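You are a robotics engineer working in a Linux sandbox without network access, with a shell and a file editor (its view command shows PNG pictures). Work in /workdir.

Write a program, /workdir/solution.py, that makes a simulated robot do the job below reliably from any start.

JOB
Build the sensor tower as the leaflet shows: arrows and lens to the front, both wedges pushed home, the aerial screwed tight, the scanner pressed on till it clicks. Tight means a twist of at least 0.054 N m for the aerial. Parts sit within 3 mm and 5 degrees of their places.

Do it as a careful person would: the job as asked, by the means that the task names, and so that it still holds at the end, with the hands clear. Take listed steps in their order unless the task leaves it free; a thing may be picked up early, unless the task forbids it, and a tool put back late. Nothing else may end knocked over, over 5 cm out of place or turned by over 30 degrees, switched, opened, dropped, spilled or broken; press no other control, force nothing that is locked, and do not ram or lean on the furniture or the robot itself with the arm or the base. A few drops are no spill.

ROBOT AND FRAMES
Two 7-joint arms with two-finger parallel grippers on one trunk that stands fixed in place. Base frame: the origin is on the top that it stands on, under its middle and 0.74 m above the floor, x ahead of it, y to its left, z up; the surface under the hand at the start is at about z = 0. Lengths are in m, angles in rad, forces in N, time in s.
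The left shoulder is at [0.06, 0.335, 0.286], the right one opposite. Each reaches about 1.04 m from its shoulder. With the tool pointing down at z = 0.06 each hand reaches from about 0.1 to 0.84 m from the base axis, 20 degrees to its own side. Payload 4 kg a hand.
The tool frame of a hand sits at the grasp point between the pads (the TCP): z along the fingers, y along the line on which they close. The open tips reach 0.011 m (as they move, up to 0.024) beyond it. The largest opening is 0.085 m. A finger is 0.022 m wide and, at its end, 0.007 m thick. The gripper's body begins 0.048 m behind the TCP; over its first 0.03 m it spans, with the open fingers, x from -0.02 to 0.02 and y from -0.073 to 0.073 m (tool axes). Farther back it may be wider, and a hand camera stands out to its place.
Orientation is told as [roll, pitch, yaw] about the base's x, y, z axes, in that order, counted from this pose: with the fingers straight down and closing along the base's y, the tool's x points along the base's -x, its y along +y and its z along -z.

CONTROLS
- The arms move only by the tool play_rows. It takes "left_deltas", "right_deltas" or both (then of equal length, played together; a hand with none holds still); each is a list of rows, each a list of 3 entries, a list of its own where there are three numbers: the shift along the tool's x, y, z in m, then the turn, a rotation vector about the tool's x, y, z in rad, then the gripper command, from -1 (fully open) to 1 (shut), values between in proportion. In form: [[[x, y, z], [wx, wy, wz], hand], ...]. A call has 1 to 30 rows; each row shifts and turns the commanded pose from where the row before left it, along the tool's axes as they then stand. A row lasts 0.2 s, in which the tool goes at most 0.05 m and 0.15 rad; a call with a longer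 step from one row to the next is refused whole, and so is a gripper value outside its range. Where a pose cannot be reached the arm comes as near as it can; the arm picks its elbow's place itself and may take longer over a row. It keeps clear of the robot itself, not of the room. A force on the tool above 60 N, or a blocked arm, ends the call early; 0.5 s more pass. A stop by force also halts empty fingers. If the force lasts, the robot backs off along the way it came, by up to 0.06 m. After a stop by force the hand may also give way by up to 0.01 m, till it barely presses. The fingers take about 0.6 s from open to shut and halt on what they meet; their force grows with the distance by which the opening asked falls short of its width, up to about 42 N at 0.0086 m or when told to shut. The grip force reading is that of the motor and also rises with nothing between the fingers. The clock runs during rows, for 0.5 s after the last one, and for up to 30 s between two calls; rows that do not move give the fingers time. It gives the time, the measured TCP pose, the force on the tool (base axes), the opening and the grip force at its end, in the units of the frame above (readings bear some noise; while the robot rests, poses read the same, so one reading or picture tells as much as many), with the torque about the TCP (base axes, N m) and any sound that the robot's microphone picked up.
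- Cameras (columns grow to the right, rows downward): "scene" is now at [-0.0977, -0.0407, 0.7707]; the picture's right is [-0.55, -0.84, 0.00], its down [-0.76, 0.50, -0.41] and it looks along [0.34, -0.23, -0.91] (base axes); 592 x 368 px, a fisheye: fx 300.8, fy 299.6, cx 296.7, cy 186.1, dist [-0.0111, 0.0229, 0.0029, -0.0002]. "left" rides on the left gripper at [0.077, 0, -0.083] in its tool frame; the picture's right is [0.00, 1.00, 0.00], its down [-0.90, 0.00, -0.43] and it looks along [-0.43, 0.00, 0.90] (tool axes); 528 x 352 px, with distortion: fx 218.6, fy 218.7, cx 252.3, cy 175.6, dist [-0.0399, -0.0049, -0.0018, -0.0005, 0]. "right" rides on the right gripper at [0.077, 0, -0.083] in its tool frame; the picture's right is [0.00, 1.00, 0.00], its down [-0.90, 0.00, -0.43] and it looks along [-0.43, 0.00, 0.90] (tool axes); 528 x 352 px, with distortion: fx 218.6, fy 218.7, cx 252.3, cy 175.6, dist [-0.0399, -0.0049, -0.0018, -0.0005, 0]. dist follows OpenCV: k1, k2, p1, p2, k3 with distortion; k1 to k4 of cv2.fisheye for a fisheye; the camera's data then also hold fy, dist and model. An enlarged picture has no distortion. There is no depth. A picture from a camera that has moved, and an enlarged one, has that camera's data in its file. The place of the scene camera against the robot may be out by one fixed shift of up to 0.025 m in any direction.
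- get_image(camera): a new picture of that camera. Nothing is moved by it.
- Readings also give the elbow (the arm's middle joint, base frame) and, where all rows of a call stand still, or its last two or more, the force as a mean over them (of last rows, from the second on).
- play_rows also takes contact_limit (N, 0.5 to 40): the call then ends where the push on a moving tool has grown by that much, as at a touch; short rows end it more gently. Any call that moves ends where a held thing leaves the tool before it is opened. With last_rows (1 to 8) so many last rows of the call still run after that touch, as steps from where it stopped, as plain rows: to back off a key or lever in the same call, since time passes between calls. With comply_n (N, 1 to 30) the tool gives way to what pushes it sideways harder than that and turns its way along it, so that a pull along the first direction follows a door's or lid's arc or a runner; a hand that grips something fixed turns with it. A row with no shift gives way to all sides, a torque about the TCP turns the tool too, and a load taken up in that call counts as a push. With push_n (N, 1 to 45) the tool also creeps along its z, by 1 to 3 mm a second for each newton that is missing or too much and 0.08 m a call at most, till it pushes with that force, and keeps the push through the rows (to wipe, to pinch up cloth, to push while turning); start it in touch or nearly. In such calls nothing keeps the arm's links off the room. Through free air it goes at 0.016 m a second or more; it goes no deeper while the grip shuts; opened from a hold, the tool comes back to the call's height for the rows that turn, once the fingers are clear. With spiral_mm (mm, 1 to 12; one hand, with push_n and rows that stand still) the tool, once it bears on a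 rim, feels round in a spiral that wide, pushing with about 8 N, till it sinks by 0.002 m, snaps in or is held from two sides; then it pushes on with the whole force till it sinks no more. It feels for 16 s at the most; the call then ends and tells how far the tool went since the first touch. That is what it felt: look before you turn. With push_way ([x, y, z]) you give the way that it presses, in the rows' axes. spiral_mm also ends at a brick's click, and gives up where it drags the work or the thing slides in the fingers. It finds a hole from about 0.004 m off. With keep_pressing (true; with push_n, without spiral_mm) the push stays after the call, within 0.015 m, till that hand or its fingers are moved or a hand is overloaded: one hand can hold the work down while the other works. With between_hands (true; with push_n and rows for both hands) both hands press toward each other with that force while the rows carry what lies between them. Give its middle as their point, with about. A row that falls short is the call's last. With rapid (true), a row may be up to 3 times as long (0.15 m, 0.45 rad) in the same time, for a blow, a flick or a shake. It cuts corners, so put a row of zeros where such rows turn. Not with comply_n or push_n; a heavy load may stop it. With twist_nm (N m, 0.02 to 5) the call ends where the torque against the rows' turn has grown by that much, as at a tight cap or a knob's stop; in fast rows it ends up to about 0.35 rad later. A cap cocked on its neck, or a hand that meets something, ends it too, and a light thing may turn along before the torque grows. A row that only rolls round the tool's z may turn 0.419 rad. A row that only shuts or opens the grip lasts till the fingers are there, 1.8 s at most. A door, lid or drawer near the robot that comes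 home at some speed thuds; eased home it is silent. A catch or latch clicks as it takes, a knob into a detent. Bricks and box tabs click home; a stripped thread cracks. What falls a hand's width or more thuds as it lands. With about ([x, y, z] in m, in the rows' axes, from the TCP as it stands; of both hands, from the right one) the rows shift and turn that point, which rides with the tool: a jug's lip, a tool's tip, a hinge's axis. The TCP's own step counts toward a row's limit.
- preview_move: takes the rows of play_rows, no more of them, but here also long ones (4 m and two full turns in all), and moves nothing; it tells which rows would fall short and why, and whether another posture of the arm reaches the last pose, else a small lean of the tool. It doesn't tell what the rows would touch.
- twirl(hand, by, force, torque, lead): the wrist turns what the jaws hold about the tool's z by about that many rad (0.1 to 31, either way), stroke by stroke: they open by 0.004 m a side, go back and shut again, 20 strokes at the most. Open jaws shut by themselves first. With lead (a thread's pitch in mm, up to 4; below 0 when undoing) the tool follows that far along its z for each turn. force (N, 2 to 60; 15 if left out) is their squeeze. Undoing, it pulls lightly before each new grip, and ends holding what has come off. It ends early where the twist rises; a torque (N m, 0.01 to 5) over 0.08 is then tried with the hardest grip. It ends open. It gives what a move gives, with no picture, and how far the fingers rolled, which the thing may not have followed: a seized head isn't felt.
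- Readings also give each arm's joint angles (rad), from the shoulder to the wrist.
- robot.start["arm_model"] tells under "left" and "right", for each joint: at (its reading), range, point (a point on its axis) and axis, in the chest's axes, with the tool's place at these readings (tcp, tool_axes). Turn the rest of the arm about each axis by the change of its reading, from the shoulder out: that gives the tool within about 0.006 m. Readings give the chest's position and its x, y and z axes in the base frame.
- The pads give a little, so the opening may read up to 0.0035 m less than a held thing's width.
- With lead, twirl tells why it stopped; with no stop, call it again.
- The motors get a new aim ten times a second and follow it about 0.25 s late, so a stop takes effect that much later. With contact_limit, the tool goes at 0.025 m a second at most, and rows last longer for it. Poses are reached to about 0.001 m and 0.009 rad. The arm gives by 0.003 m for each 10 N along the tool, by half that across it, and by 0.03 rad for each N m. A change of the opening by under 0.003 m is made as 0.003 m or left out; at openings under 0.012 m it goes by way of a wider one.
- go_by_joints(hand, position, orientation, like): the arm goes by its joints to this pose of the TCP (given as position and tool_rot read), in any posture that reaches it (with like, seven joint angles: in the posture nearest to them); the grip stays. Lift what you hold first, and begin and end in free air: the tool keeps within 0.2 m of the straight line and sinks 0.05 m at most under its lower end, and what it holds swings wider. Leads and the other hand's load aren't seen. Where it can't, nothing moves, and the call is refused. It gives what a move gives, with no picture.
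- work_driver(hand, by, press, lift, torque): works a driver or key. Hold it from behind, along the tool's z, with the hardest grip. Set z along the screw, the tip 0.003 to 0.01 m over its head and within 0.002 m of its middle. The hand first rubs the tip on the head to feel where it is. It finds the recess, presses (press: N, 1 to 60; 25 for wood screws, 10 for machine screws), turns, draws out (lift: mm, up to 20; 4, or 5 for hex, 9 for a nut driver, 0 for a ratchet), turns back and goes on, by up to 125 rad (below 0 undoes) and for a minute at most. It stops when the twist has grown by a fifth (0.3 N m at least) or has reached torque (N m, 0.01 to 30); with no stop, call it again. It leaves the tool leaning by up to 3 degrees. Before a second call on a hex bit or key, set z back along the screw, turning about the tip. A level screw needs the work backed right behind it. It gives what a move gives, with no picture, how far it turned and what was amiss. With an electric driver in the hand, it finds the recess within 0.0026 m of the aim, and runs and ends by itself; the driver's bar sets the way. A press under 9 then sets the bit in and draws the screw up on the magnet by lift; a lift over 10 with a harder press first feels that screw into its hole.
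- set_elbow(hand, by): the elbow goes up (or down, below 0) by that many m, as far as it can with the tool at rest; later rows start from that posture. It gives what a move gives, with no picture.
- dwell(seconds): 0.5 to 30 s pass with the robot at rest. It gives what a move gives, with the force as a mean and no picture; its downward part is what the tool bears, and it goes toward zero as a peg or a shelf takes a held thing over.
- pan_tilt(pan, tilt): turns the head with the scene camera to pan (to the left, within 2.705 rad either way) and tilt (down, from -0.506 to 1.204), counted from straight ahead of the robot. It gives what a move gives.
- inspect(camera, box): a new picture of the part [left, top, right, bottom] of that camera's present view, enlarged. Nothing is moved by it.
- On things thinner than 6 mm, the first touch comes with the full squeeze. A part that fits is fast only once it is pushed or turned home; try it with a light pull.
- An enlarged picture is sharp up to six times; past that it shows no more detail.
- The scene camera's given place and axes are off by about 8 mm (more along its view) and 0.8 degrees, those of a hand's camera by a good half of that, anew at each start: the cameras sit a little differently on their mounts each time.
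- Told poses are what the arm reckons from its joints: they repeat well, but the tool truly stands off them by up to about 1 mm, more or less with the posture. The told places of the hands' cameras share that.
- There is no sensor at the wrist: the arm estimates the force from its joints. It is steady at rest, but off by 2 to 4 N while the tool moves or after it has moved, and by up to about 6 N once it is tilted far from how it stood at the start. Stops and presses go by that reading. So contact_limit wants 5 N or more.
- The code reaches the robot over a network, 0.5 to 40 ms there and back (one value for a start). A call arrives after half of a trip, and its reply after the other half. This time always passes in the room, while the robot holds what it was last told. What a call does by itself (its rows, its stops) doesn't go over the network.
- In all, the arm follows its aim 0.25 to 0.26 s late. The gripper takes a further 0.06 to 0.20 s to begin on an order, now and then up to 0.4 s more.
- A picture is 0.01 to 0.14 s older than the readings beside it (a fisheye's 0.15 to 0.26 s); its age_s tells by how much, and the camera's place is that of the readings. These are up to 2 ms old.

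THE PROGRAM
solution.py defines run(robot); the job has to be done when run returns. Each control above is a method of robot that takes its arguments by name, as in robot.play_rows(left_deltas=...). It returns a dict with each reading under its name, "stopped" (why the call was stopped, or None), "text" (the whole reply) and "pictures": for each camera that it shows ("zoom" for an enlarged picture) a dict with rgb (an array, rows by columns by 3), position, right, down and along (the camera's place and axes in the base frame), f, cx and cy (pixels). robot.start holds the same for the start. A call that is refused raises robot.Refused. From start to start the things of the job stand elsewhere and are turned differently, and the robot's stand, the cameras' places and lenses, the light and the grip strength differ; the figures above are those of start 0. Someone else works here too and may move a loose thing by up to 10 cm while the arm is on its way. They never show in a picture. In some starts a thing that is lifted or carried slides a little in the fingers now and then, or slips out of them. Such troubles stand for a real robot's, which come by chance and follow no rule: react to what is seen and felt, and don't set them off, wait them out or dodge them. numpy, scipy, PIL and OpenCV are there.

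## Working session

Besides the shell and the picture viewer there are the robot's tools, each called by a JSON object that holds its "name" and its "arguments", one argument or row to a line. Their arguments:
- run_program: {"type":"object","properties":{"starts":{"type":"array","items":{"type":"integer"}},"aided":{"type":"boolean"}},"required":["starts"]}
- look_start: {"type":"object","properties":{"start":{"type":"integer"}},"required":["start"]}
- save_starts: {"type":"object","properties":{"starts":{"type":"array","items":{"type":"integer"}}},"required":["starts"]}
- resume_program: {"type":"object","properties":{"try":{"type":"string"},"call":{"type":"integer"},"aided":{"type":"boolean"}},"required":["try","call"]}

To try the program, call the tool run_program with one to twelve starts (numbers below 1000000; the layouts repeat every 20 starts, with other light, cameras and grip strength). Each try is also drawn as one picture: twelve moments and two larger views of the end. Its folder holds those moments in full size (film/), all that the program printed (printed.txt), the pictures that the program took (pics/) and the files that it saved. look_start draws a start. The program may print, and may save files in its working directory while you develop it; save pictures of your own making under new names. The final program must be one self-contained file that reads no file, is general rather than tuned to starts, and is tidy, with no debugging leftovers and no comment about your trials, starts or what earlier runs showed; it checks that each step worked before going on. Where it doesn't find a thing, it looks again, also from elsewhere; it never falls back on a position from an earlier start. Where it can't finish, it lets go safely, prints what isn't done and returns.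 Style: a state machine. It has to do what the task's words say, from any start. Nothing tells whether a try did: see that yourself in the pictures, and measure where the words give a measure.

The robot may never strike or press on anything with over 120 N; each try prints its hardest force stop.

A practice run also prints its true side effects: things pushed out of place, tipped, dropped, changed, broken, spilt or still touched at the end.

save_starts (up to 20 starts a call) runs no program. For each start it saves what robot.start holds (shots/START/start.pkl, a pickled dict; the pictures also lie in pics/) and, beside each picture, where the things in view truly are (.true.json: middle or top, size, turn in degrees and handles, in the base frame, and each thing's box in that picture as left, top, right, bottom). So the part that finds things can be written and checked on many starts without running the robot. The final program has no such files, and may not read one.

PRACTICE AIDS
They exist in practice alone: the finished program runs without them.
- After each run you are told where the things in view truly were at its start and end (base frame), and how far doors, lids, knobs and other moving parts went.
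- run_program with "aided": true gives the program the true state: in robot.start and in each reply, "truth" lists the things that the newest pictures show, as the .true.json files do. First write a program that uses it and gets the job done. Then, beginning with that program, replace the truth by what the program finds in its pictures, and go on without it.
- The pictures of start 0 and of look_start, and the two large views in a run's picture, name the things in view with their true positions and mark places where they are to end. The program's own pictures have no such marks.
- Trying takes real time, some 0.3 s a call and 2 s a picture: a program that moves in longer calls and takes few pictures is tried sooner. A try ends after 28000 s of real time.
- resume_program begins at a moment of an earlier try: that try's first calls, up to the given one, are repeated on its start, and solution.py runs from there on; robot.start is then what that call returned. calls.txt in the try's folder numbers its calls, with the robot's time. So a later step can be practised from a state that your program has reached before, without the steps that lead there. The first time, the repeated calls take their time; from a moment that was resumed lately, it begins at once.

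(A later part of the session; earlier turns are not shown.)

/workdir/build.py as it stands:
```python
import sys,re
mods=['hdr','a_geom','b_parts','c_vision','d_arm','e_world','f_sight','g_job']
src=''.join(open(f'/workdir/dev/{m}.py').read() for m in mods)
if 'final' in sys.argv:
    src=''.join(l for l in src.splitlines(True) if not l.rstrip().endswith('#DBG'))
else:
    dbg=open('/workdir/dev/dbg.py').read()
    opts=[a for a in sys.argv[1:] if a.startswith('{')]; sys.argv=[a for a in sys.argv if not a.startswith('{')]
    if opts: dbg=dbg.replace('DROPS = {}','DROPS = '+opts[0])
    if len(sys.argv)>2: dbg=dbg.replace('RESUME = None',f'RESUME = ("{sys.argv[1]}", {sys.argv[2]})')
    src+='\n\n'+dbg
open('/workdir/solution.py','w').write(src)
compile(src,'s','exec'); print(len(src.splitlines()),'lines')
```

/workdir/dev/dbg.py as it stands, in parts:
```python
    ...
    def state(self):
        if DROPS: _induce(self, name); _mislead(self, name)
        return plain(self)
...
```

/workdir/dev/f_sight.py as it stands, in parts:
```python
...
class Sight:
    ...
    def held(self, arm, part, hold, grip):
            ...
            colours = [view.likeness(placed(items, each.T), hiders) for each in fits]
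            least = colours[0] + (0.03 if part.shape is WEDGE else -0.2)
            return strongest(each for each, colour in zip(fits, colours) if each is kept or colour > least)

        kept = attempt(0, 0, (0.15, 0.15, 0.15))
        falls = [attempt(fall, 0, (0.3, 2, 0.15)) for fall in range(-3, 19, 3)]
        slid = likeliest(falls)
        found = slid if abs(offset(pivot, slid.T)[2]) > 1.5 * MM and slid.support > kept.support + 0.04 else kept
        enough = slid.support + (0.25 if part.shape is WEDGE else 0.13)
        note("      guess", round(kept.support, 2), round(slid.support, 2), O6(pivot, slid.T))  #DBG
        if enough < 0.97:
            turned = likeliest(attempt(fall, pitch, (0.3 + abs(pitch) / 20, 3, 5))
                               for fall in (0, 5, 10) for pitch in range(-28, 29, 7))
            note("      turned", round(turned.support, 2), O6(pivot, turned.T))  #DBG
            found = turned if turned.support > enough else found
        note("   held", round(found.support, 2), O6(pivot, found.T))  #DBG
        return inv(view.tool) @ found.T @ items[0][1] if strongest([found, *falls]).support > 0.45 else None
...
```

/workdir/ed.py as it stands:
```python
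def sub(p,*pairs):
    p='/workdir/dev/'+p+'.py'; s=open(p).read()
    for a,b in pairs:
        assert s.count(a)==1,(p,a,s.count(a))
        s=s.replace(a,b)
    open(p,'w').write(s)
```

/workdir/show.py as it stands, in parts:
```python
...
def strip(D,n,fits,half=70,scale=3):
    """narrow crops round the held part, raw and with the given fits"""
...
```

```bash
cd /workdir && cat > t61.py <<'EOF'
import glob,re,collections
cnt=collections.Counter(); margins=collections.defaultdict(list)
for f in sorted(glob.glob('runs/0[2-4]*/notes.txt')):
    run=f.split('/')[1]
    if int(run[:3])<26: continue
    L=open(f).read().split('\n'); state=''
    for i,l in enumerate(L):
        if l.startswith('== '): state=l
        if l.startswith('   held'):
            v=[float(x) for x in re.findall(r'-?\d+\.?\d*',l)]
            part=' '.join(state.split()[2:-2]); cnt[part]+=1
            g=[x for x in L[i-3:i] if 'guess' in x]; t=[x for x in L[i-2:i] if 'turned' in x]
            if abs(v[5])>2 or abs(v[3])>1.5:
                nxt=[x.split()[1] if x.startswith('==') else x.strip()[:14] for x in L[i:i+60] if x.startswith(('==','!!','   advanced','   pressed','   slid'))][:5]
                print(run,state.split()[1],part,v[0],'fall',v[3],'pitch',v[5],'|',g[-1].split()[1:3] if g else '','|',' '.join(nxt)[:60])
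print(cnt)
EOF
python t61.py | cut -c1-170 | tail -70
```

```text
029_start155 lower left wedge call 0.95 fall -1.71 pitch 3.55 | ['0.52', '0.52'] | slide_in slid 16.8 [16. release pinch verify
029_start155 lower right wedge call 0.69 fall 2.82 pitch 0.05 | ['0.29', '0.69'] | slide_in slid 15.9 [15. release pinch verify
029_start155 lower right wedge call 0.96 fall -2.38 pitch 4.27 | ['0.54', '0.54'] | slide_in slid 15.9 [15. release pinch verify
029_start157 lower left wall call 0.83 fall 2.37 pitch 0.06 | ['0.53', '0.83'] | sink advanced -0.1  release verify choose
029_start157 lower right wall call 0.77 fall 6.8 pitch 0.09 | ['0.73', '0.77'] | sink advanced -2.6  release verify choose
029_start157 lower rear panel call 0.96 fall 10.8 pitch -0.0 | ['0.44', '0.96'] | sink advanced -0.4  release verify choose
029_start157 lower front panel call 0.85 fall -1.54 pitch -0.04 | ['0.66', '0.85'] | sink advanced 35.3  pressed 34.2 [ pressed 0.4 [  release
029_start158 lower left wedge call 0.69 fall 3.79 pitch -0.02 | ['0.43', '0.69'] | slide_in slid 15.6 [15. release pinch verify
029_start158 lower right wedge call 0.96 fall 1.14 pitch 2.19 | ['0.39', '0.68'] | slide_in slid 15.2 [15. release pinch verify
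029_start159 lower left wall call 0.81 fall 2.44 pitch 0.0 | ['0.61', '0.81'] | sink advanced -0.4  release verify choose
029_start159 lower camera call 0.83 fall 2.04 pitch 0.0 | ['0.43', '0.83'] | sink advanced 1.6 [ release verify choose
029_start160 lower left wall call 0.88 fall 4.04 pitch 0.0 | ['0.69', '0.88'] | sink advanced -0.3  release verify choose
029_start162 slide_in right wedge call 0.81 fall 1.56 pitch 0.07 | ['0.67', '0.81'] | slid 15.7 [15. release pinch verify choose
030_start159 lower scanner call 0.84 fall -0.04 pitch 6.73 | ['0.28', '0.29'] | sink advanced 2.3 [ press_on pressed 2.1 [  pressed 2.0 [ 
031_start163 lower scanner call 0.89 fall -0.19 pitch 6.63 | ['0.4', '0.4'] | !! the tower i recover withdraw carry lower
031_start165 lower front panel call 0.91 fall 1.94 pitch 0.02 | ['0.74', '0.91'] | sink advanced -2.0  release verify choose
031_start167 slide_in left wedge call 0.82 fall -1.69 pitch 0.07 | ['0.42', '0.82'] | slid 15.7 [15. release pinch verify choose
031_start168 lower left wedge call 0.93 fall -1.59 pitch -0.09 | ['0.41', '0.93'] | slide_in slid 14.6 [14. release pinch verify
031_start169 sink rear panel call 0.95 fall -4.55 pitch -0.01 | ['0.85', '0.95'] | pressed 38.0 [ pressed 4.3 [- advanced 4.3 [ pressed 4.2 [  
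031_start169 sink rear panel call 0.9 fall 3.79 pitch 0.02 | ['0.86', '0.9'] | release verify choose approach grasp
031_start169 set_down aerial call 0.72 fall -2.34 pitch -0.04 | ['0.45', '0.72'] | choose approach grasp lift carry
036_start171 lower camera call 0.82 fall 3.02 pitch 0.2 | ['0.29', '0.82'] | sink advanced 0.3 [ release verify choose
036_start172 lower front panel call 0.89 fall -1.56 pitch 0.1 | ['0.77', '0.89'] | sink advanced 1.1 [ release verify choose
036_start172 lower right wedge call 0.99 fall 0.04 pitch 3.04 | ['0.7', '0.7'] | slide_in slid 16.2 [16. release pinch verify
036_start173 lower left wall call 0.89 fall 6.47 pitch -0.02 | ['0.64', '0.89'] | sink advanced -0.3  release verify choose
036_start173 lower right wall call 0.92 fall 2.93 pitch -0.0 | ['0.73', '0.92'] | sink advanced -0.7  release verify choose
036_start174 lower gyro module call 0.88 fall 3.01 pitch -0.1 | ['0.48', '0.88'] | sink advanced 0.3 [ release verify choose
036_start174 lower right wall call 0.88 fall 4.12 pitch -0.02 | ['0.66', '0.88'] | sink advanced 0.5 [ release verify choose
036_start174 lower left wedge call 0.7 fall 2.73 pitch 0.0 | ['0.53', '0.7'] | slide_in slid 15.3 [15. release pinch verify
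036_start174 lower aerial call 0.78 fall -1.66 pitch 0.0 | ['0.66', '0.78'] | sink advanced 6.0 [ pressed 6.1 [- pressed 6.3 [  screw_on
036_start178 lower scanner call 0.88 fall -0.8 pitch 6.84 | ['0.42', '0.42'] | sink advanced 2.9 [ press_on pressed 2.7 [  pressed 2.5 [ 
038_start181 lower left wall call 0.92 fall 6.7 pitch -0.04 | ['0.65', '0.92'] | sink advanced -0.9  release verify choose
038_start181 lower roof call 0.94 fall 3.0 pitch 0.25 | ['0.56', '0.94'] | sink advanced 0.9 [ release verify choose
038_start181 lower aerial call 0.61 fall 19.13 pitch 0.01 | ['0.55', '0.61'] | sink advanced -3.5  screw_on release verify
038_start182 lower right wall call 0.82 fall 14.03 pitch -7.38 | ['0.46', '0.63'] | sink advanced 11.8  pressed 11.6 [ pressed -0.6 [ release
038_start183 lower rear panel call 0.96 fall 4.46 pitch -0.01 | ['0.64', '0.96'] | sink advanced -0.1  release verify choose
038_start183 lower front panel call 0.89 fall 6.82 pitch 0.05 | ['0.44', '0.89'] | sink advanced 32.7  pressed 33.8 [ pressed -0.8 [ release
038_start183 sink front panel call 0.87 fall -1.55 pitch 0.03 | ['0.8', '0.87'] | pressed 33.8 [ pressed -0.8 [ release verify choose
038_start183 lower left wedge call 0.98 fall 1.97 pitch 4.12 | ['0.52', '0.7'] | slide_in slid 15.7 [15. release pinch verify
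038_start183 lower right wedge call 0.72 fall 3.66 pitch 0.01 | ['0.52', '0.72'] | slide_in slid 15.5 [15. release pinch verify
038_start186 lower aerial call 0.64 fall 3.01 pitch -0.02 | ['0.45', '0.64'] | sink advanced 7.7 [ pressed 2.7 [  screw_on release
038_start186 lower aerial call 0.64 fall -1.89 pitch 0.07 | ['0.59', '0.64'] | sink advanced 7.7 [ pressed 2.7 [  screw_on release
038_start187 lower front panel call 0.94 fall 2.07 pitch 0.09 | ['0.72', '0.94'] | sink advanced 34.3  pressed 34.0 [ pressed 0.0 [  release
038_start187 lower roof call 0.88 fall 4.08 pitch 0.39 | ['0.37', '0.88'] | sink advanced 0.7 [ release verify choose
038_start187 lower right wedge call 0.96 fall 0.39 pitch 4.71 | ['0.32', '0.68'] | slide_in slid 16.8 [16. release pinch verify
038_start188 lower left wall call 0.91 fall 5.3 pitch 0.1 | ['0.67', '0.91'] | sink advanced -0.3  release verify choose
038_start188 lower right wall call 0.94 fall 6.58 pitch 0.07 | ['0.65', '0.94'] | sink advanced -0.2  release verify choose
038_start188 lower roof call 0.86 fall 2.84 pitch -0.07 | ['0.58', '0.86'] | sink advanced 0.0 [ release verify choose
038_start189 lower right wall call 0.88 fall 8.94 pitch 0.08 | ['0.63', '0.88'] | sink advanced -0.9  release verify choose
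038_start189 lower right wall call 0.88 fall 1.51 pitch 0.06 | ['0.79', '0.88'] | sink advanced -0.9  release verify choose
038_start190 lower left wall call 0.92 fall 4.34 pitch -0.02 | ['0.7', '0.92'] | sink advanced -0.7  release verify choose
038_start190 lower rear panel call 0.97 fall 4.48 pitch -0.04 | ['0.58', '0.97'] | sink advanced -1.0  release verify choose
038_start190 lower left wedge call 0.73 fall 2.2 pitch -0.03 | ['0.29', '0.73'] | slide_in slid 14.8 [14. release pinch verify
038_start190 lower left wedge call 0.96 fall -1.63 pitch 3.47 | ['0.7', '0.7'] | slide_in slid 14.8 [14. release pinch verify
039_start191 set_down camera call 0.86 fall 7.48 pitch -3.0 | ['0.28', '0.55'] | choose approach grasp lift carry
039_start191 set_down camera call 0.79 fall 3.33 pitch -1.49 | ['0.35', '0.62'] | choose approach grasp lift carry
039_start191 lower left wedge call 0.89 fall 3.72 pitch -0.03 | ['0.51', '0.89'] | slide_in slid 15.5 [15. release pinch verify
039_start193 lower left wall call 0.88 fall 5.6 pitch -0.01 | ['0.61', '0.88'] | sink advanced -0.6  release verify choose
039_start193 lower rear panel call 0.91 fall 9.67 pitch -0.04 | ['0.63', '0.91'] | sink advanced 0.4 [ release verify choose
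039_start193 lower front panel call 0.91 fall 8.29 pitch 0.01 | ['0.43', '0.91'] | !! INDUCED dro recover survey choose search
039_start195 lower aerial call 0.63 fall 19.35 pitch -0.04 | ['0.37', '0.63'] | !! the hand wa recover withdraw carry set_down
039_start195 set_down aerial call 0.51 fall 13.22 pitch 0.06 | ['0.43', '0.51'] | choose approach grasp lift carry
039_start196 lower left wall call 0.85 fall 7.68 pitch 0.04 | ['0.52', '0.85'] | sink advanced -1.7  release verify choose
039_start196 set_down camera call 0.84 fall 4.02 pitch -3.19 | ['0.09', '0.6'] | choose approach grasp lift carry
039_start196 lower roof call 0.99 fall 3.62 pitch -0.07 | ['0.7', '0.99'] | !! INDUCED dro recover survey choose search
039_start198 lower left wedge call 0.74 fall 2.85 pitch -0.02 | ['0.6', '0.74'] | slide_in slid 15.7 [15. release pinch verify
039_start198 lower aerial call 0.84 fall -1.88 pitch -0.07 | ['0.56', '0.84'] | sink advanced 6.2 [ pressed 5.9 [- pressed 5.6 [- advanced 6
040_start193 lower right wedge call 0.78 fall 2.32 pitch 0.01 | ['0.33', '0.78'] | slide_in slid 15.3 [15. release pinch verify
040_start193 lower scanner call 0.8 fall 6.95 pitch 0.0 | ['0.29', '0.8'] | sink advanced 1.3 [ press_on pressed 1.0 [- pressed 0.9 [-
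Counter({'right wedge call': 246, 'left wedge call': 240, 'front panel call': 203, 'aerial call': 193, 'rear panel call': 190, 'right wall call': 166, 'camera call': 161,
```

```bash
cd /workdir && sed -i 's/if abs(v\[5\])>2 or abs(v\[3\])>1.5:/if abs(v[5])>2 and "wedge" not in part:/; s/<26/<18/' t61.py && python t61.py | cut -c1-170 | tail -30
```

```text
025_start14 set_down rear panel call 0.98 fall -0.4 pitch -2.48 | ['0.56', '0.68'] | choose approach grasp lift carry
026_start108 lower front panel call 0.75 fall 12.05 pitch -26.83 | ['0.42', '0.6'] | sink advanced 36.3  pressed 35.2 [ pressed 32.7 [ advanced 2
026_start108 sink front panel call 0.84 fall 8.61 pitch 27.1 | ['0.5', '0.53'] | advanced 29.8  pressed 25.1 [ advanced 27.2  !! the tower i 
026_start108 sink front panel call 0.93 fall 3.39 pitch 21.21 | ['0.44', '0.55'] | pressed 25.1 [ advanced 27.2  !! the tower i recover withdra
026_start108 sink front panel call 0.97 fall -4.17 pitch 6.05 | ['0.57', '0.79'] | advanced 27.2  !! the tower i recover withdraw carry
026_start108 sink front panel call 0.98 fall -2.45 pitch 13.84 | ['0.42', '0.49'] | !! the tower i recover withdraw carry set_down
027_start120 set_down rear panel call 0.73 fall -1.66 pitch -31.76 | ['0.36', '0.38'] | choose approach grasp lift carry
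028_start132 lower aerial call 0.9 fall -2.24 pitch -2.12 | ['0.74', '0.76'] | sink advanced 6.9 [ pressed 6.3 [- pressed 5.7 [  advanced 6
030_start159 lower scanner call 0.84 fall -0.04 pitch 6.73 | ['0.28', '0.29'] | sink advanced 2.3 [ press_on pressed 2.1 [  pressed 2.0 [ 
031_start163 lower scanner call 0.89 fall -0.19 pitch 6.63 | ['0.4', '0.4'] | !! the tower i recover withdraw carry lower
036_start178 lower scanner call 0.88 fall -0.8 pitch 6.84 | ['0.42', '0.42'] | sink advanced 2.9 [ press_on pressed 2.7 [  pressed 2.5 [ 
038_start182 lower right wall call 0.82 fall 14.03 pitch -7.38 | ['0.46', '0.63'] | sink advanced 11.8  pressed 11.6 [ pressed -0.6 [ release
039_start191 set_down camera call 0.86 fall 7.48 pitch -3.0 | ['0.28', '0.55'] | choose approach grasp lift carry
039_start196 set_down camera call 0.84 fall 4.02 pitch -3.19 | ['0.09', '0.6'] | choose approach grasp lift carry
Counter({'left wedge call': 309, 'right wedge call': 304, 'front panel call': 242, 'gyro module call': 239, 'aerial call': 235, 'rear panel call': 233, 'right wall call':
```

```bash
cd /workdir && python - <<'EOF'
exec(open('ed.py').read())
sub('f_sight', ('(0.25 if part.shape is WEDGE else 0.13)', '(0.25 if part.shape in (WEDGE, WALL) else 0.13)'))
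EOF
python build.py "{'p':0.22,'seed':11}" && sed -n '/INDUCE/,+28p' dev/dbg.py | head -70
```

```text
2413 lines
    raise Trouble(f'INDUCED drop of the {job.part.name} in {where}')
def _mislead(job, where):
    """test aid: acts as if the base or the holder had been moved"""
    w, rng = job.world, job._rng
    def free(T, shape, others):
        return clearance(bare(apply(T, shape.wire)), [o for o in others if o[0] is not TABLE]) > 0.005
    if where == 'carry' and job.goal.turn is not None and job.part.name in DROPS.get('base', ()) and not getattr(job.part, '_m', 0):
        job.part._m = 1
        for _ in range(200):
            a = rng.uniform(0, 6.3); d = rng.uniform(0.02, 0.1)
            T = shift(d * math.cos(a), d * math.sin(a)) @ w.base @ turn(z=rng.normal(0, 0.1))
            if free(T, BASE, w.around(job.part)) and w.posture(job.arm, T @ inv(w.base) @ job.goal.over @ inv(job.hold)) is not None:
                note('!! MISLED base', O6(w.base, T)); w.base = T; job.goal = w.seat(job.part, job.goal.turn, T); break
def _wrap(name):
    plain = getattr(Job, name)
    def state(self):
        if DROPS: _induce(self, name); _mislead(self, name)
        return plain(self)
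    state.__name__ = name; setattr(Job, name, state)
for _n in ('lift', 'carry', 'lower'): _wrap(_n)
def _snapshot(job):
    w = job.world
    return dict(calls=_CALLS[0], world={k: getattr(w, k) for k in ('table', 'leaflet', 'holder', 'base', 'home')},
                parts=[{k: v for k, v in vars(p).items() if k not in ('kind', 'shape', 'seat', 'mates', 'doubts')} for p in w.parts],
                arms=[dict(aim=a.aim, mount=a.mount, grip=a.grip, lens=a.lens) for a in job.arms], arm=job.arm and job.arm.name,
                sight=dict(head=job.sight.head, mount=job.sight.mount))
def trace_state(job, state):
    note(f"== {state.__name__} {job.part and job.part.name} call {_CALLS[0]} t={job.link.reply['t']}")
    if state.__name__ == 'choose': _STATES.append(_snapshot(job))
```

{"name": "run_program", "arguments": {
  "starts": [211,212,213,214,215,216,217,218,219,220],
  "aided": true
}}

```text
start 211: the program ran to its end; ended at 2636 s after 1274 calls; force stops 0; side effects: none; picture: runs/045_start211/film.png
truly, at the start (base frame, m): tower base middle [0.297, 0.022, 0.011], turned 0.0 degrees; gyro module middle [0.06, -0.128, 0.011], turned -153.0 degrees; tabbed side wall middle [0.312, 0.278, 0.07], turned -90.0 degrees; tabbed side wall middle [0.362, 0.278, 0.07], turned -90.0 degrees; notched front panel middle [0.212, 0.277, 0.047], turned -90.0 degrees; windowed rear panel middle [0.262, 0.277, 0.047], turned -90.0 degrees; camera middle [0.141, -0.029, 0.015], turned -141.0 degrees; roof plate middle [0.302, -0.22, 0.012], turned -100.0 degrees; wedge middle [0.147, -0.333, 0.013], turned -98.0 degrees; wedge middle [0.429, -0.26, 0.013], turned -80.0 degrees; laser scanner middle [0.09, 0.069, 0.024], turned -85.0 degrees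; aerial middle [0.338, 0.186, 0.055], turned -90.0 degrees; leaflet middle [0.528, -0.005, 0.133], turned -89.0 degrees; panel holder middle [0.288, 0.262, 0.017], turned -90.0 degrees
truly, at the end (base frame, m): tower base middle [0.296, 0.022, 0.011], turned 0.0 degrees; tabbed side wall middle [0.341, 0.021, 0.063], turned -90.0 degrees; tabbed side wall middle [0.251, 0.021, 0.063], turned 90.0 degrees; notched front panel middle [0.295, -0.023, 0.052], turned 180.0 degrees; windowed rear panel middle [0.296, 0.066, 0.052], turned 180.0 degrees; camera middle [0.295, -0.03, 0.071], turned 0.0 degrees; roof plate middle [0.296, 0.021, 0.099], turned 0.0 degrees; wedge middle [0.412, 0.026, 0.006], turned 93.0 degrees; wedge middle [0.248, 0.021, 0.112], turned 180.0 degrees; laser scanner middle [0.09, 0.069, 0.024], turned -85.0 degrees; aerial middle [0.338, 0.186, 0.055], turned -90.0 degrees
lower: INDUCED drop of the gyro module in lower
carry: INDUCED drop of the left wall in carry
carry: INDUCED drop of the roof in carry
lower: INDUCED drop of the right wedge in lower
shove: there is no way to take the right wedge
shove: there is no way to take the right wedge
shove: there is no way to take the right wedge
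shove: there is no way to take the right wedge
shove: there is no way to take the right wedge
shove: there is no way to take the right wedge
shove: there is no way to take the right wedge
shove: there is no way to take the right wedge
shove: there is no way to take the right wedge
shove: there is no way to take the right wedge
shove: there is no way to take the right wedge
Not done: right wedge, aerial, scanner
calls 1274 cpu 663

start 212: the program ran to its end; ended at 1342 s after 644 calls; force stops 0; side effects: none; picture: runs/045_start212/film.png
truly, at the start (base frame, m): tower base middle [0.3, 0.033, 0.011], turned -90.0 degrees; gyro module middle [0.132, -0.116, 0.011], turned 161.0 degrees; tabbed side wall middle [0.365, 0.339, 0.07], turned -89.0 degrees; tabbed side wall middle [0.415, 0.339, 0.07], turned -89.0 degrees; notched front panel middle [0.265, 0.337, 0.047], turned -89.0 degrees; windowed rear panel middle [0.315, 0.338, 0.047], turned -89.0 degrees; camera middle [0.195, -0.229, 0.015], turned 60.0 degrees; roof plate middle [0.375, -0.17, 0.012], turned -90.0 degrees; wedge middle [0.242, -0.325, 0.013], turned -124.0 degrees; wedge middle [0.459, -0.294, 0.013], turned -55.0 degrees; laser scanner middle [0.155, 0.175, 0.024], turned -122.0 degrees; aerial middle [0.391, 0.247, 0.055], turned -89.0 degrees; leaflet middle [0.574, -0.011, 0.133], turned -92.0 degrees; panel holder middle [0.34, 0.323, 0.017], turned -89.0 degrees
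truly, at the end (base frame, m): tower base middle [0.301, 0.033, 0.011], turned -90.0 degrees; tabbed side wall middle [0.3, -0.012, 0.063], turned 180.0 degrees; tabbed side wall middle [0.3, 0.078, 0.063], turned 180.0 degrees; notched front panel middle [0.255, 0.033, 0.052], turned 90.0 degrees; windowed rear panel middle [0.346, 0.033, 0.052], turned -90.0 degrees; camera middle [0.249, 0.034, 0.071], turned -90.0 degrees; roof plate middle [0.3, 0.033, 0.099], turned -90.0 degrees; wedge middle [0.3, 0.081, 0.112], turned 90.0 degrees; wedge middle [0.3, -0.015, 0.112], turned -90.0 degrees; laser scanner middle [0.3, 0.033, 0.123], turned -155.0 degrees; aerial middle [0.346, -0.023, 0.145], turned -59.0 degrees
carry: INDUCED drop of the right wall in carry
carry: INDUCED drop of the front panel in carry
carry: INDUCED drop of the camera in carry
The tower is built.
calls 644 cpu 265

start 213: the program ran to its end; ended at 1238 s after 573 calls; force stops 0; side effects: none; picture: runs/045_start213/film.png
truly, at the start (base frame, m): tower base middle [0.351, 0.005, 0.011], turned 1.0 degrees; gyro module middle [0.189, 0.098, 0.011], turned 1.0 degrees; tabbed side wall middle [0.377, 0.275, 0.07], turned -87.0 degrees; tabbed side wall middle [0.426, 0.277, 0.07], turned -87.0 degrees; notched front panel middle [0.277, 0.27, 0.047], turned -87.0 degrees; windowed rear panel middle [0.327, 0.273, 0.047], turned -87.0 degrees; camera middle [0.201, 0.006, 0.015], turned 172.0 degrees; roof plate middle [0.313, -0.208, 0.012], turned -68.0 degrees; wedge middle [0.414, -0.368, 0.013], turned -117.0 degrees; wedge middle [0.329, -0.398, 0.013], turned -79.0 degrees; laser scanner middle [0.069, 0.072, 0.024], turned 180.0 degrees; aerial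 middle [0.406, 0.184, 0.055], turned -87.0 degrees; panel holder middle [0.352, 0.259, 0.017], turned -87.0 degrees; leaflet middle [0.582, -0.019, 0.133], turned -91.0 degrees
truly, at the end (base frame, m): tower base middle [0.384, 0.001, 0.011], turned -1.0 degrees; gyro module middle [0.384, 0.002, 0.028], turned -1.0 degrees; tabbed side wall middle [0.429, 0.001, 0.063], turned -91.0 degrees; tabbed side wall middle [0.339, 0.002, 0.063], turned -91.0 degrees; notched front panel middle [0.384, -0.043, 0.052], turned 179.0 degrees; windowed rear panel middle [0.385, 0.047, 0.052], turned 179.0 degrees; camera middle [0.073, -0.136, 0.015], turned 83.0 degrees; roof plate middle [0.313, -0.208, 0.012], turned -68.0 degrees; wedge middle [0.414, -0.368, 0.013], turned -117.0 degrees; wedge middle [0.329, -0.398, 0.013], turned -79.0 degrees; laser scanner middle [0.069, 0.072, 0.024], turned 180.0 degrees; aerial middle [0.406, 0.184, 0.055], turned -87.0 degrees
lower: INDUCED drop of the rear panel in lower
lift: the hand was stopped: stopped in row 14 (right hand): the held thing left the tool; the commanded pose is now the measured one
grasp: the camera isn't between the fingers
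Not done: camera, roof, left wedge, right wedge, aerial, scanner
calls 573 cpu 385

start 214: the program ran to its end; ended at 1050 s after 527 calls; force stops 0; side effects: none; picture: runs/045_start214/film.png
truly, at the start (base frame, m): tower base middle [0.29, 0.045, 0.011], turned -90.0 degrees; gyro module middle [0.141, -0.067, 0.011], turned 134.0 degrees; tabbed side wall middle [0.372, 0.287, 0.07], turned -87.0 degrees; tabbed side wall middle [0.422, 0.289, 0.07], turned -87.0 degrees; notched front panel middle [0.272, 0.282, 0.047], turned -87.0 degrees; windowed rear panel middle [0.322, 0.284, 0.047], turned -87.0 degrees; camera middle [0.271, -0.145, 0.015], turned 44.0 degrees; roof plate middle [0.375, -0.17, 0.012], turned -90.0 degrees; wedge middle [0.254, -0.289, 0.013], turned -109.0 degrees; wedge middle [0.351, -0.331, 0.013], turned -53.0 degrees; laser scanner middle [0.153, 0.153, 0.024], turned -68.0 degrees; aerial middle [0.402, 0.196, 0.055], turned -87.0 degrees; leaflet middle [0.584, 0.045, 0.133], turned -90.0 degrees; panel holder middle [0.348, 0.271, 0.017], turned -87.0 degrees
truly, at the end (base frame, m): tower base middle [0.291, 0.046, 0.011], turned -90.0 degrees; tabbed side wall middle [0.291, 0.001, 0.063], turned -180.0 degrees; tabbed side wall middle [0.29, 0.091, 0.063], turned -180.0 degrees; notched front panel middle [0.246, 0.046, 0.052], turned -90.0 degrees; windowed rear panel middle [0.336, 0.046, 0.052], turned -90.0 degrees; camera middle [0.24, 0.047, 0.071], turned -89.0 degrees; roof plate middle [0.29, 0.046, 0.099], turned -89.0 degrees; wedge middle [0.291, -0.002, 0.112], turned -89.0 degrees; wedge middle [0.29, 0.094, 0.112], turned 91.0 degrees; laser scanner middle [0.29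, 0.046, 0.123], turned -68.0 degrees; aerial middle [0.337, -0.009, 0.145], turned -134.0 degrees
lift: INDUCED drop of the left wall in lift
carry: INDUCED drop of the camera in carry
The tower is built.
calls 527 cpu 135

start 215: the program ran to its end; ended at 926 s after 462 calls; force stops 0; side effects: none; picture: runs/045_start215/film.png
truly, at the start (base frame, m): tower base middle [0.304, 0.03, 0.011], turned -85.0 degrees; gyro module middle [0.061, 0.106, 0.011], turned 177.0 degrees; tabbed side wall middle [0.325, 0.284, 0.07], turned -82.0 degrees; tabbed side wall middle [0.374, 0.291, 0.07], turned -82.0 degrees; notched front panel middle [0.226, 0.27, 0.047], turned -82.0 degrees; windowed rear panel middle [0.275, 0.277, 0.047], turned -82.0 degrees; camera middle [0.157, -0.079, 0.015], turned -170.0 degrees; roof plate middle [0.306, -0.172, 0.012], turned -86.0 degrees; wedge middle [0.21, -0.313, 0.013], turned -58.0 degrees; wedge middle [0.435, -0.294, 0.013], turned -116.0 degrees; laser scanner middle [0.131, 0.23, 0.024], turned -73.0 degrees; aerial middle [0.363, 0.196, 0.055], turned -82.0 degrees; leaflet middle [0.534, 0.045, 0.133], turned -90.0 degrees; panel holder middle [0.302, 0.266, 0.017], turned -82.0 degrees
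truly, at the end (base frame, m): tower base middle [0.304, 0.03, 0.011], turned -85.0 degrees; tabbed side wall middle [0.308, -0.014, 0.063], turned -175.0 degrees; tabbed side wall middle [0.299, 0.076, 0.063], turned -174.0 degrees; notched front panel middle [0.259, 0.026, 0.052], turned -84.0 degrees; windowed rear panel middle [0.349, 0.035, 0.052], turned -85.0 degrees; camera middle [0.253, 0.026, 0.071], turned -84.0 degrees; roof plate middle [0.304, 0.031, 0.099], turned -84.0 degrees; wedge middle [0.309, -0.017, 0.112], turned -84.0 degrees; wedge middle [0.299, 0.079, 0.112], turned 96.0 degrees; laser scanner middle [0.304, 0.031, 0.123], turned -109.0 degrees; aerial middle [0.355, -0.02, 0.145], turned -129.0 degrees
lift: INDUCED drop of the camera in lift
The tower is built.
calls 462 cpu 115

start 216: the program ran to its end; ended at 1526 s after 702 calls; force stops 0; side effects: none; picture: runs/045_start216/film.png
truly, at the start (base frame, m): tower base middle [0.243, 0.114, 0.011], turned -3.0 degrees; gyro module middle [-0.012, 0.105, 0.011], turned 70.0 degrees; tabbed side wall middle [0.28, 0.361, 0.07], turned -89.0 degrees; tabbed side wall middle [0.33, 0.362, 0.07], turned -89.0 degrees; notched front panel middle [0.18, 0.359, 0.047], turned -89.0 degrees; windowed rear panel middle [0.23, 0.36, 0.047], turned -89.0 degrees; camera middle [0.047, -0.126, 0.015], turned -145.0 degrees; roof plate middle [0.234, -0.112, 0.012], turned -73.0 degrees; wedge middle [0.179, -0.297, 0.013], turned -82.0 degrees; wedge middle [0.291, -0.291, 0.013], turned -60.0 degrees; laser scanner middle [0.014, 0.216, 0.024], turned -67.0 degrees; aerial middle [0.307, 0.269, 0.055], turned -89.0 degrees; leaflet middle [0.474, 0.117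, 0.133], turned -91.0 degrees; panel holder middle [0.255, 0.345, 0.017], turned -89.0 degrees
truly, at the end (base frame, m): tower base middle [0.245, 0.113, 0.011], turned -3.0 degrees; tabbed side wall middle [0.29, 0.111, 0.063], turned -93.0 degrees; tabbed side wall middle [0.2, 0.115, 0.063], turned -93.0 degrees; windowed rear panel middle [0.248, 0.158, 0.052], turned 177.0 degrees; camera middle [0.243, 0.063, 0.071], turned -4.0 degrees; roof plate middle [0.245, 0.112, 0.099], turned -3.0 degrees; wedge middle [0.294, 0.11, 0.112], turned -3.0 degrees; wedge middle [0.196, 0.115, 0.112], turned 177.0 degrees; laser scanner middle [0.245, 0.112, 0.123], turned -119.0 degrees; aerial middle [0.304, 0.155, 0.145], turned -91.0 degrees
carry: INDUCED drop of the gyro module in carry
carry: INDUCED drop of the left wedge in carry
carry: INDUCED drop of the right wedge in carry
The tower is built.
calls 702 cpu 298

start 217: the program ran to its end; ended at 907 s after 455 calls; force stops 0; side effects: none; picture: runs/045_start217/film.png
truly, at the start (base frame, m): tower base middle [0.29, 0.039, 0.011], turned -94.0 degrees; gyro module middle [0.135, -0.011, 0.011], turned 93.0 degrees; tabbed side wall middle [0.375, 0.316, 0.07], turned -92.0 degrees; tabbed side wall middle [0.425, 0.314, 0.07], turned -92.0 degrees; notched front panel middle [0.276, 0.321, 0.047], turned -92.0 degrees; windowed rear panel middle [0.325, 0.318, 0.047], turned -92.0 degrees; camera middle [0.119, -0.121, 0.015], turned -109.0 degrees; roof plate middle [0.322, -0.18, 0.012], turned -88.0 degrees; wedge middle [0.201, -0.185, 0.013], turned -95.0 degrees; wedge middle [0.365, -0.309, 0.013], turned -72.0 degrees; laser scanner middle [0.133, 0.079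, 0.024], turned -54.0 degrees; aerial middle [0.397, 0.223, 0.055], turned -92.0 degrees; leaflet middle [0.574, 0.048, 0.133], turned -89.0 degrees; panel holder middle [0.35, 0.302, 0.017], turned -92.0 degrees
truly, at the end (base frame, m): tower base middle [0.289, 0.039, 0.011], turned -94.0 degrees; tabbed side wall middle [0.286, -0.005, 0.063], turned 176.0 degrees; tabbed side wall middle [0.293, 0.084, 0.063], turned 176.0 degrees; notched front panel middle [0.245, 0.043, 0.052], turned -94.0 degrees; windowed rear panel middle [0.334, 0.036, 0.052], turned -94.0 degrees; camera middle [0.239, 0.044, 0.071], turned -95.0 degrees; roof plate middle [0.29, 0.039, 0.099], turned -94.0 degrees; wedge middle [0.293, 0.088, 0.112], turned 87.0 degrees; wedge middle [0.286, -0.01, 0.112], turned -94.0 degrees; laser scanner middle [0.29, 0.039, 0.123], turned -97.0 degrees; aerial middle [0.332, -0.02, 0.145], turned -62.0 degrees
lower: INDUCED drop of the left wedge in lower
The tower is built.
calls 455 cpu 96

start 218: the program ran to its end; ended at 1102 s after 556 calls; force stops 0; side effects: none; picture: runs/045_start218/film.png
truly, at the start (base frame, m): tower base middle [0.29, 0.075, 0.011], turned -87.0 degrees; gyro module middle [0.1, 0.031, 0.011], turned -160.0 degrees; tabbed side wall middle [0.371, 0.371, 0.07], turned -92.0 degrees; tabbed side wall middle [0.421, 0.37, 0.07], turned -92.0 degrees; notched front panel middle [0.271, 0.375, 0.047], turned -92.0 degrees; windowed rear panel middle [0.321, 0.373, 0.047], turned -92.0 degrees; camera middle [0.185, -0.134, 0.015], turned -154.0 degrees; roof plate middle [0.375, -0.12, 0.012], turned -90.0 degrees; wedge middle [0.437, -0.245, 0.013], turned -95.0 degrees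; wedge middle [0.244, -0.224, 0.013], turned -86.0 degrees; laser scanner middle [0.184, 0.279, 0.024], turned -63.0 degrees; aerial middle [0.393, 0.279, 0.055], turned -92.0 degrees; leaflet middle [0.568, 0.087, 0.133], turned -92.0 degrees; panel holder middle [0.346, 0.357, 0.017], turned -92.0 degrees
truly, at the end (base frame, m): tower base middle [0.288, 0.075, 0.011], turned -87.0 degrees; tabbed side wall middle [0.291, 0.03, 0.063], turned -177.0 degrees; tabbed side wall middle [0.285, 0.12, 0.063], turned -177.0 degrees; notched front panel middle [0.243, 0.073, 0.052], turned -86.0 degrees; windowed rear panel middle [0.333, 0.078, 0.052], turned -86.0 degrees; camera middle [0.237, 0.072, 0.071], turned -87.0 degrees; roof plate middle [0.288, 0.075, 0.099], turned -86.0 degrees; wedge middle [0.285, 0.123, 0.112], turned 93.0 degrees; wedge middle [0.291, 0.027, 0.112], turned -86.0 degrees; laser scanner middle [0.288, 0.075, 0.123], turned -59.0 degrees; aerial middle [0.338, 0.022, 0.145], turned -159.0 degrees
grasp: the gyro module isn't between the fingers
carry: the arm was stopped: stopped (left hand): the held thing left the tool; the commanded pose is now the measured one
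lower: INDUCED drop of the rear panel in lower
The tower is built.
calls 556 cpu 150

start 219: the program ran to its end; ended at 1294 s after 639 calls; force stops 0; side effects: none; picture: runs/045_start219/film.png
truly, at the start (base frame, m): tower base middle [0.273, 0.075, 0.011], turned -86.0 degrees; gyro module middle [0.216, -0.133, 0.011], turned 93.0 degrees; tabbed side wall middle [0.323, 0.316, 0.07], turned -108.0 degrees; tabbed side wall middle [0.371, 0.301, 0.07], turned -108.0 degrees; notched front panel middle [0.228, 0.347, 0.047], turned -108.0 degrees; windowed rear panel middle [0.276, 0.331, 0.047], turned -108.0 degrees; camera middle [0.111, -0.023, 0.015], turned -112.0 degrees; roof plate middle [0.34, -0.127, 0.012], turned -87.0 degrees; wedge middle [0.23, -0.276, 0.013], turned -116.0 degrees; wedge middle [0.212, -0.345, 0.013], turned -97.0 degrees; laser scanner middle [0.047, 0.136, 0.024], turned -137.0 degrees; aerial middle [0.319, 0.221, 0.055], turned -108.0 degrees; leaflet middle [0.534, 0.045, 0.133], turned -90.0 degrees; panel holder middle [0.295, 0.309, 0.017], turned -108.0 degrees
truly, at the end (base frame, m): tower base middle [0.274, 0.075, 0.011], turned -86.0 degrees; tabbed side wall middle [0.277, 0.03, 0.063], turned -175.0 degrees; tabbed side wall middle [0.27, 0.12, 0.063], turned -176.0 degrees; notched front panel middle [0.229, 0.072, 0.052], turned -86.0 degrees; windowed rear panel middle [0.318, 0.079, 0.052], turned -86.0 degrees; camera middle [0.223, 0.071, 0.071], turned -85.0 degrees; roof plate middle [0.274, 0.075, 0.099], turned -85.0 degrees; wedge middle [0.269, 0.122, 0.112], turned 95.0 degrees; wedge middle [0.277, 0.027, 0.112], turned -85.0 degrees; laser scanner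 middle [0.274, 0.075, 0.123], turned 95.0 degrees; aerial middle [0.324, 0.023, 0.145], turned -159.0 degrees
carry: INDUCED drop of the gyro module in carry
lift: INDUCED drop of the roof in lift
carry: INDUCED drop of the scanner in carry
The tower is built.
calls 639 cpu 209

start 220: the program ran to its end; ended at 1258 s after 632 calls; force stops 0; side effects: none; picture: runs/045_start220/film.png
truly, at the start (base frame, m): tower base middle [0.229, -0.056, 0.011], turned -177.0 degrees; gyro module middle [0.167, -0.197, 0.011], turned 52.0 degrees; tabbed side wall middle [0.375, 0.195, 0.07], turned -90.0 degrees; tabbed side wall middle [0.425, 0.195, 0.07], turned -90.0 degrees; notched front panel middle [0.275, 0.195, 0.047], turned -90.0 degrees; windowed rear panel middle [0.325, 0.195, 0.047], turned -90.0 degrees; camera middle [0.406, -0.02, 0.015], turned -122.0 degrees; roof plate middle [0.405, -0.272, 0.012], turned -88.0 degrees; wedge middle [0.294, -0.314, 0.013], turned -118.0 degrees; wedge middle [0.328, -0.436, 0.013], turned -97.0 degrees; laser scanner middle [0.189, 0.128, 0.024], turned -82.0 degrees; aerial middle [0.4, 0.103, 0.055], turned -90.0 degrees; leaflet middle [0.584, -0.055, 0.133], turned -90.0 degrees; panel holder middle [0.35, 0.18, 0.017], turned -90.0 degrees
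truly, at the end (base frame, m): tower base middle [0.23, -0.056, 0.011], turned -176.0 degrees; tabbed side wall middle [0.185, -0.059, 0.063], turned -86.0 degrees; tabbed side wall middle [0.275, -0.053, 0.063], turned -86.0 degrees; notched front panel middle [0.227, -0.011, 0.052], turned -176.0 degrees; windowed rear panel middle [0.233, -0.101, 0.052], turned -176.0 degrees; camera middle [0.227, -0.005, 0.071], turned -176.0 degrees; roof plate middle [0.23, -0.056, 0.099], turned -176.0 degrees; wedge middle [0.278, -0.052, 0.112], turned 5.0 degrees; wedge middle [0.182, -0.059, 0.112], turned -176.0 degrees; laser scanner middle [0.23, -0.056, 0.123], turned -97.0 degrees; aerial middle [0.177, -0.105, 0.145], turned -98.0 degrees
lower: INDUCED drop of the gyro module in lower
lower: INDUCED drop of the rear panel in lower
lower: INDUCED drop of the right wedge in lower
The tower is built.
calls 632 cpu 167
```

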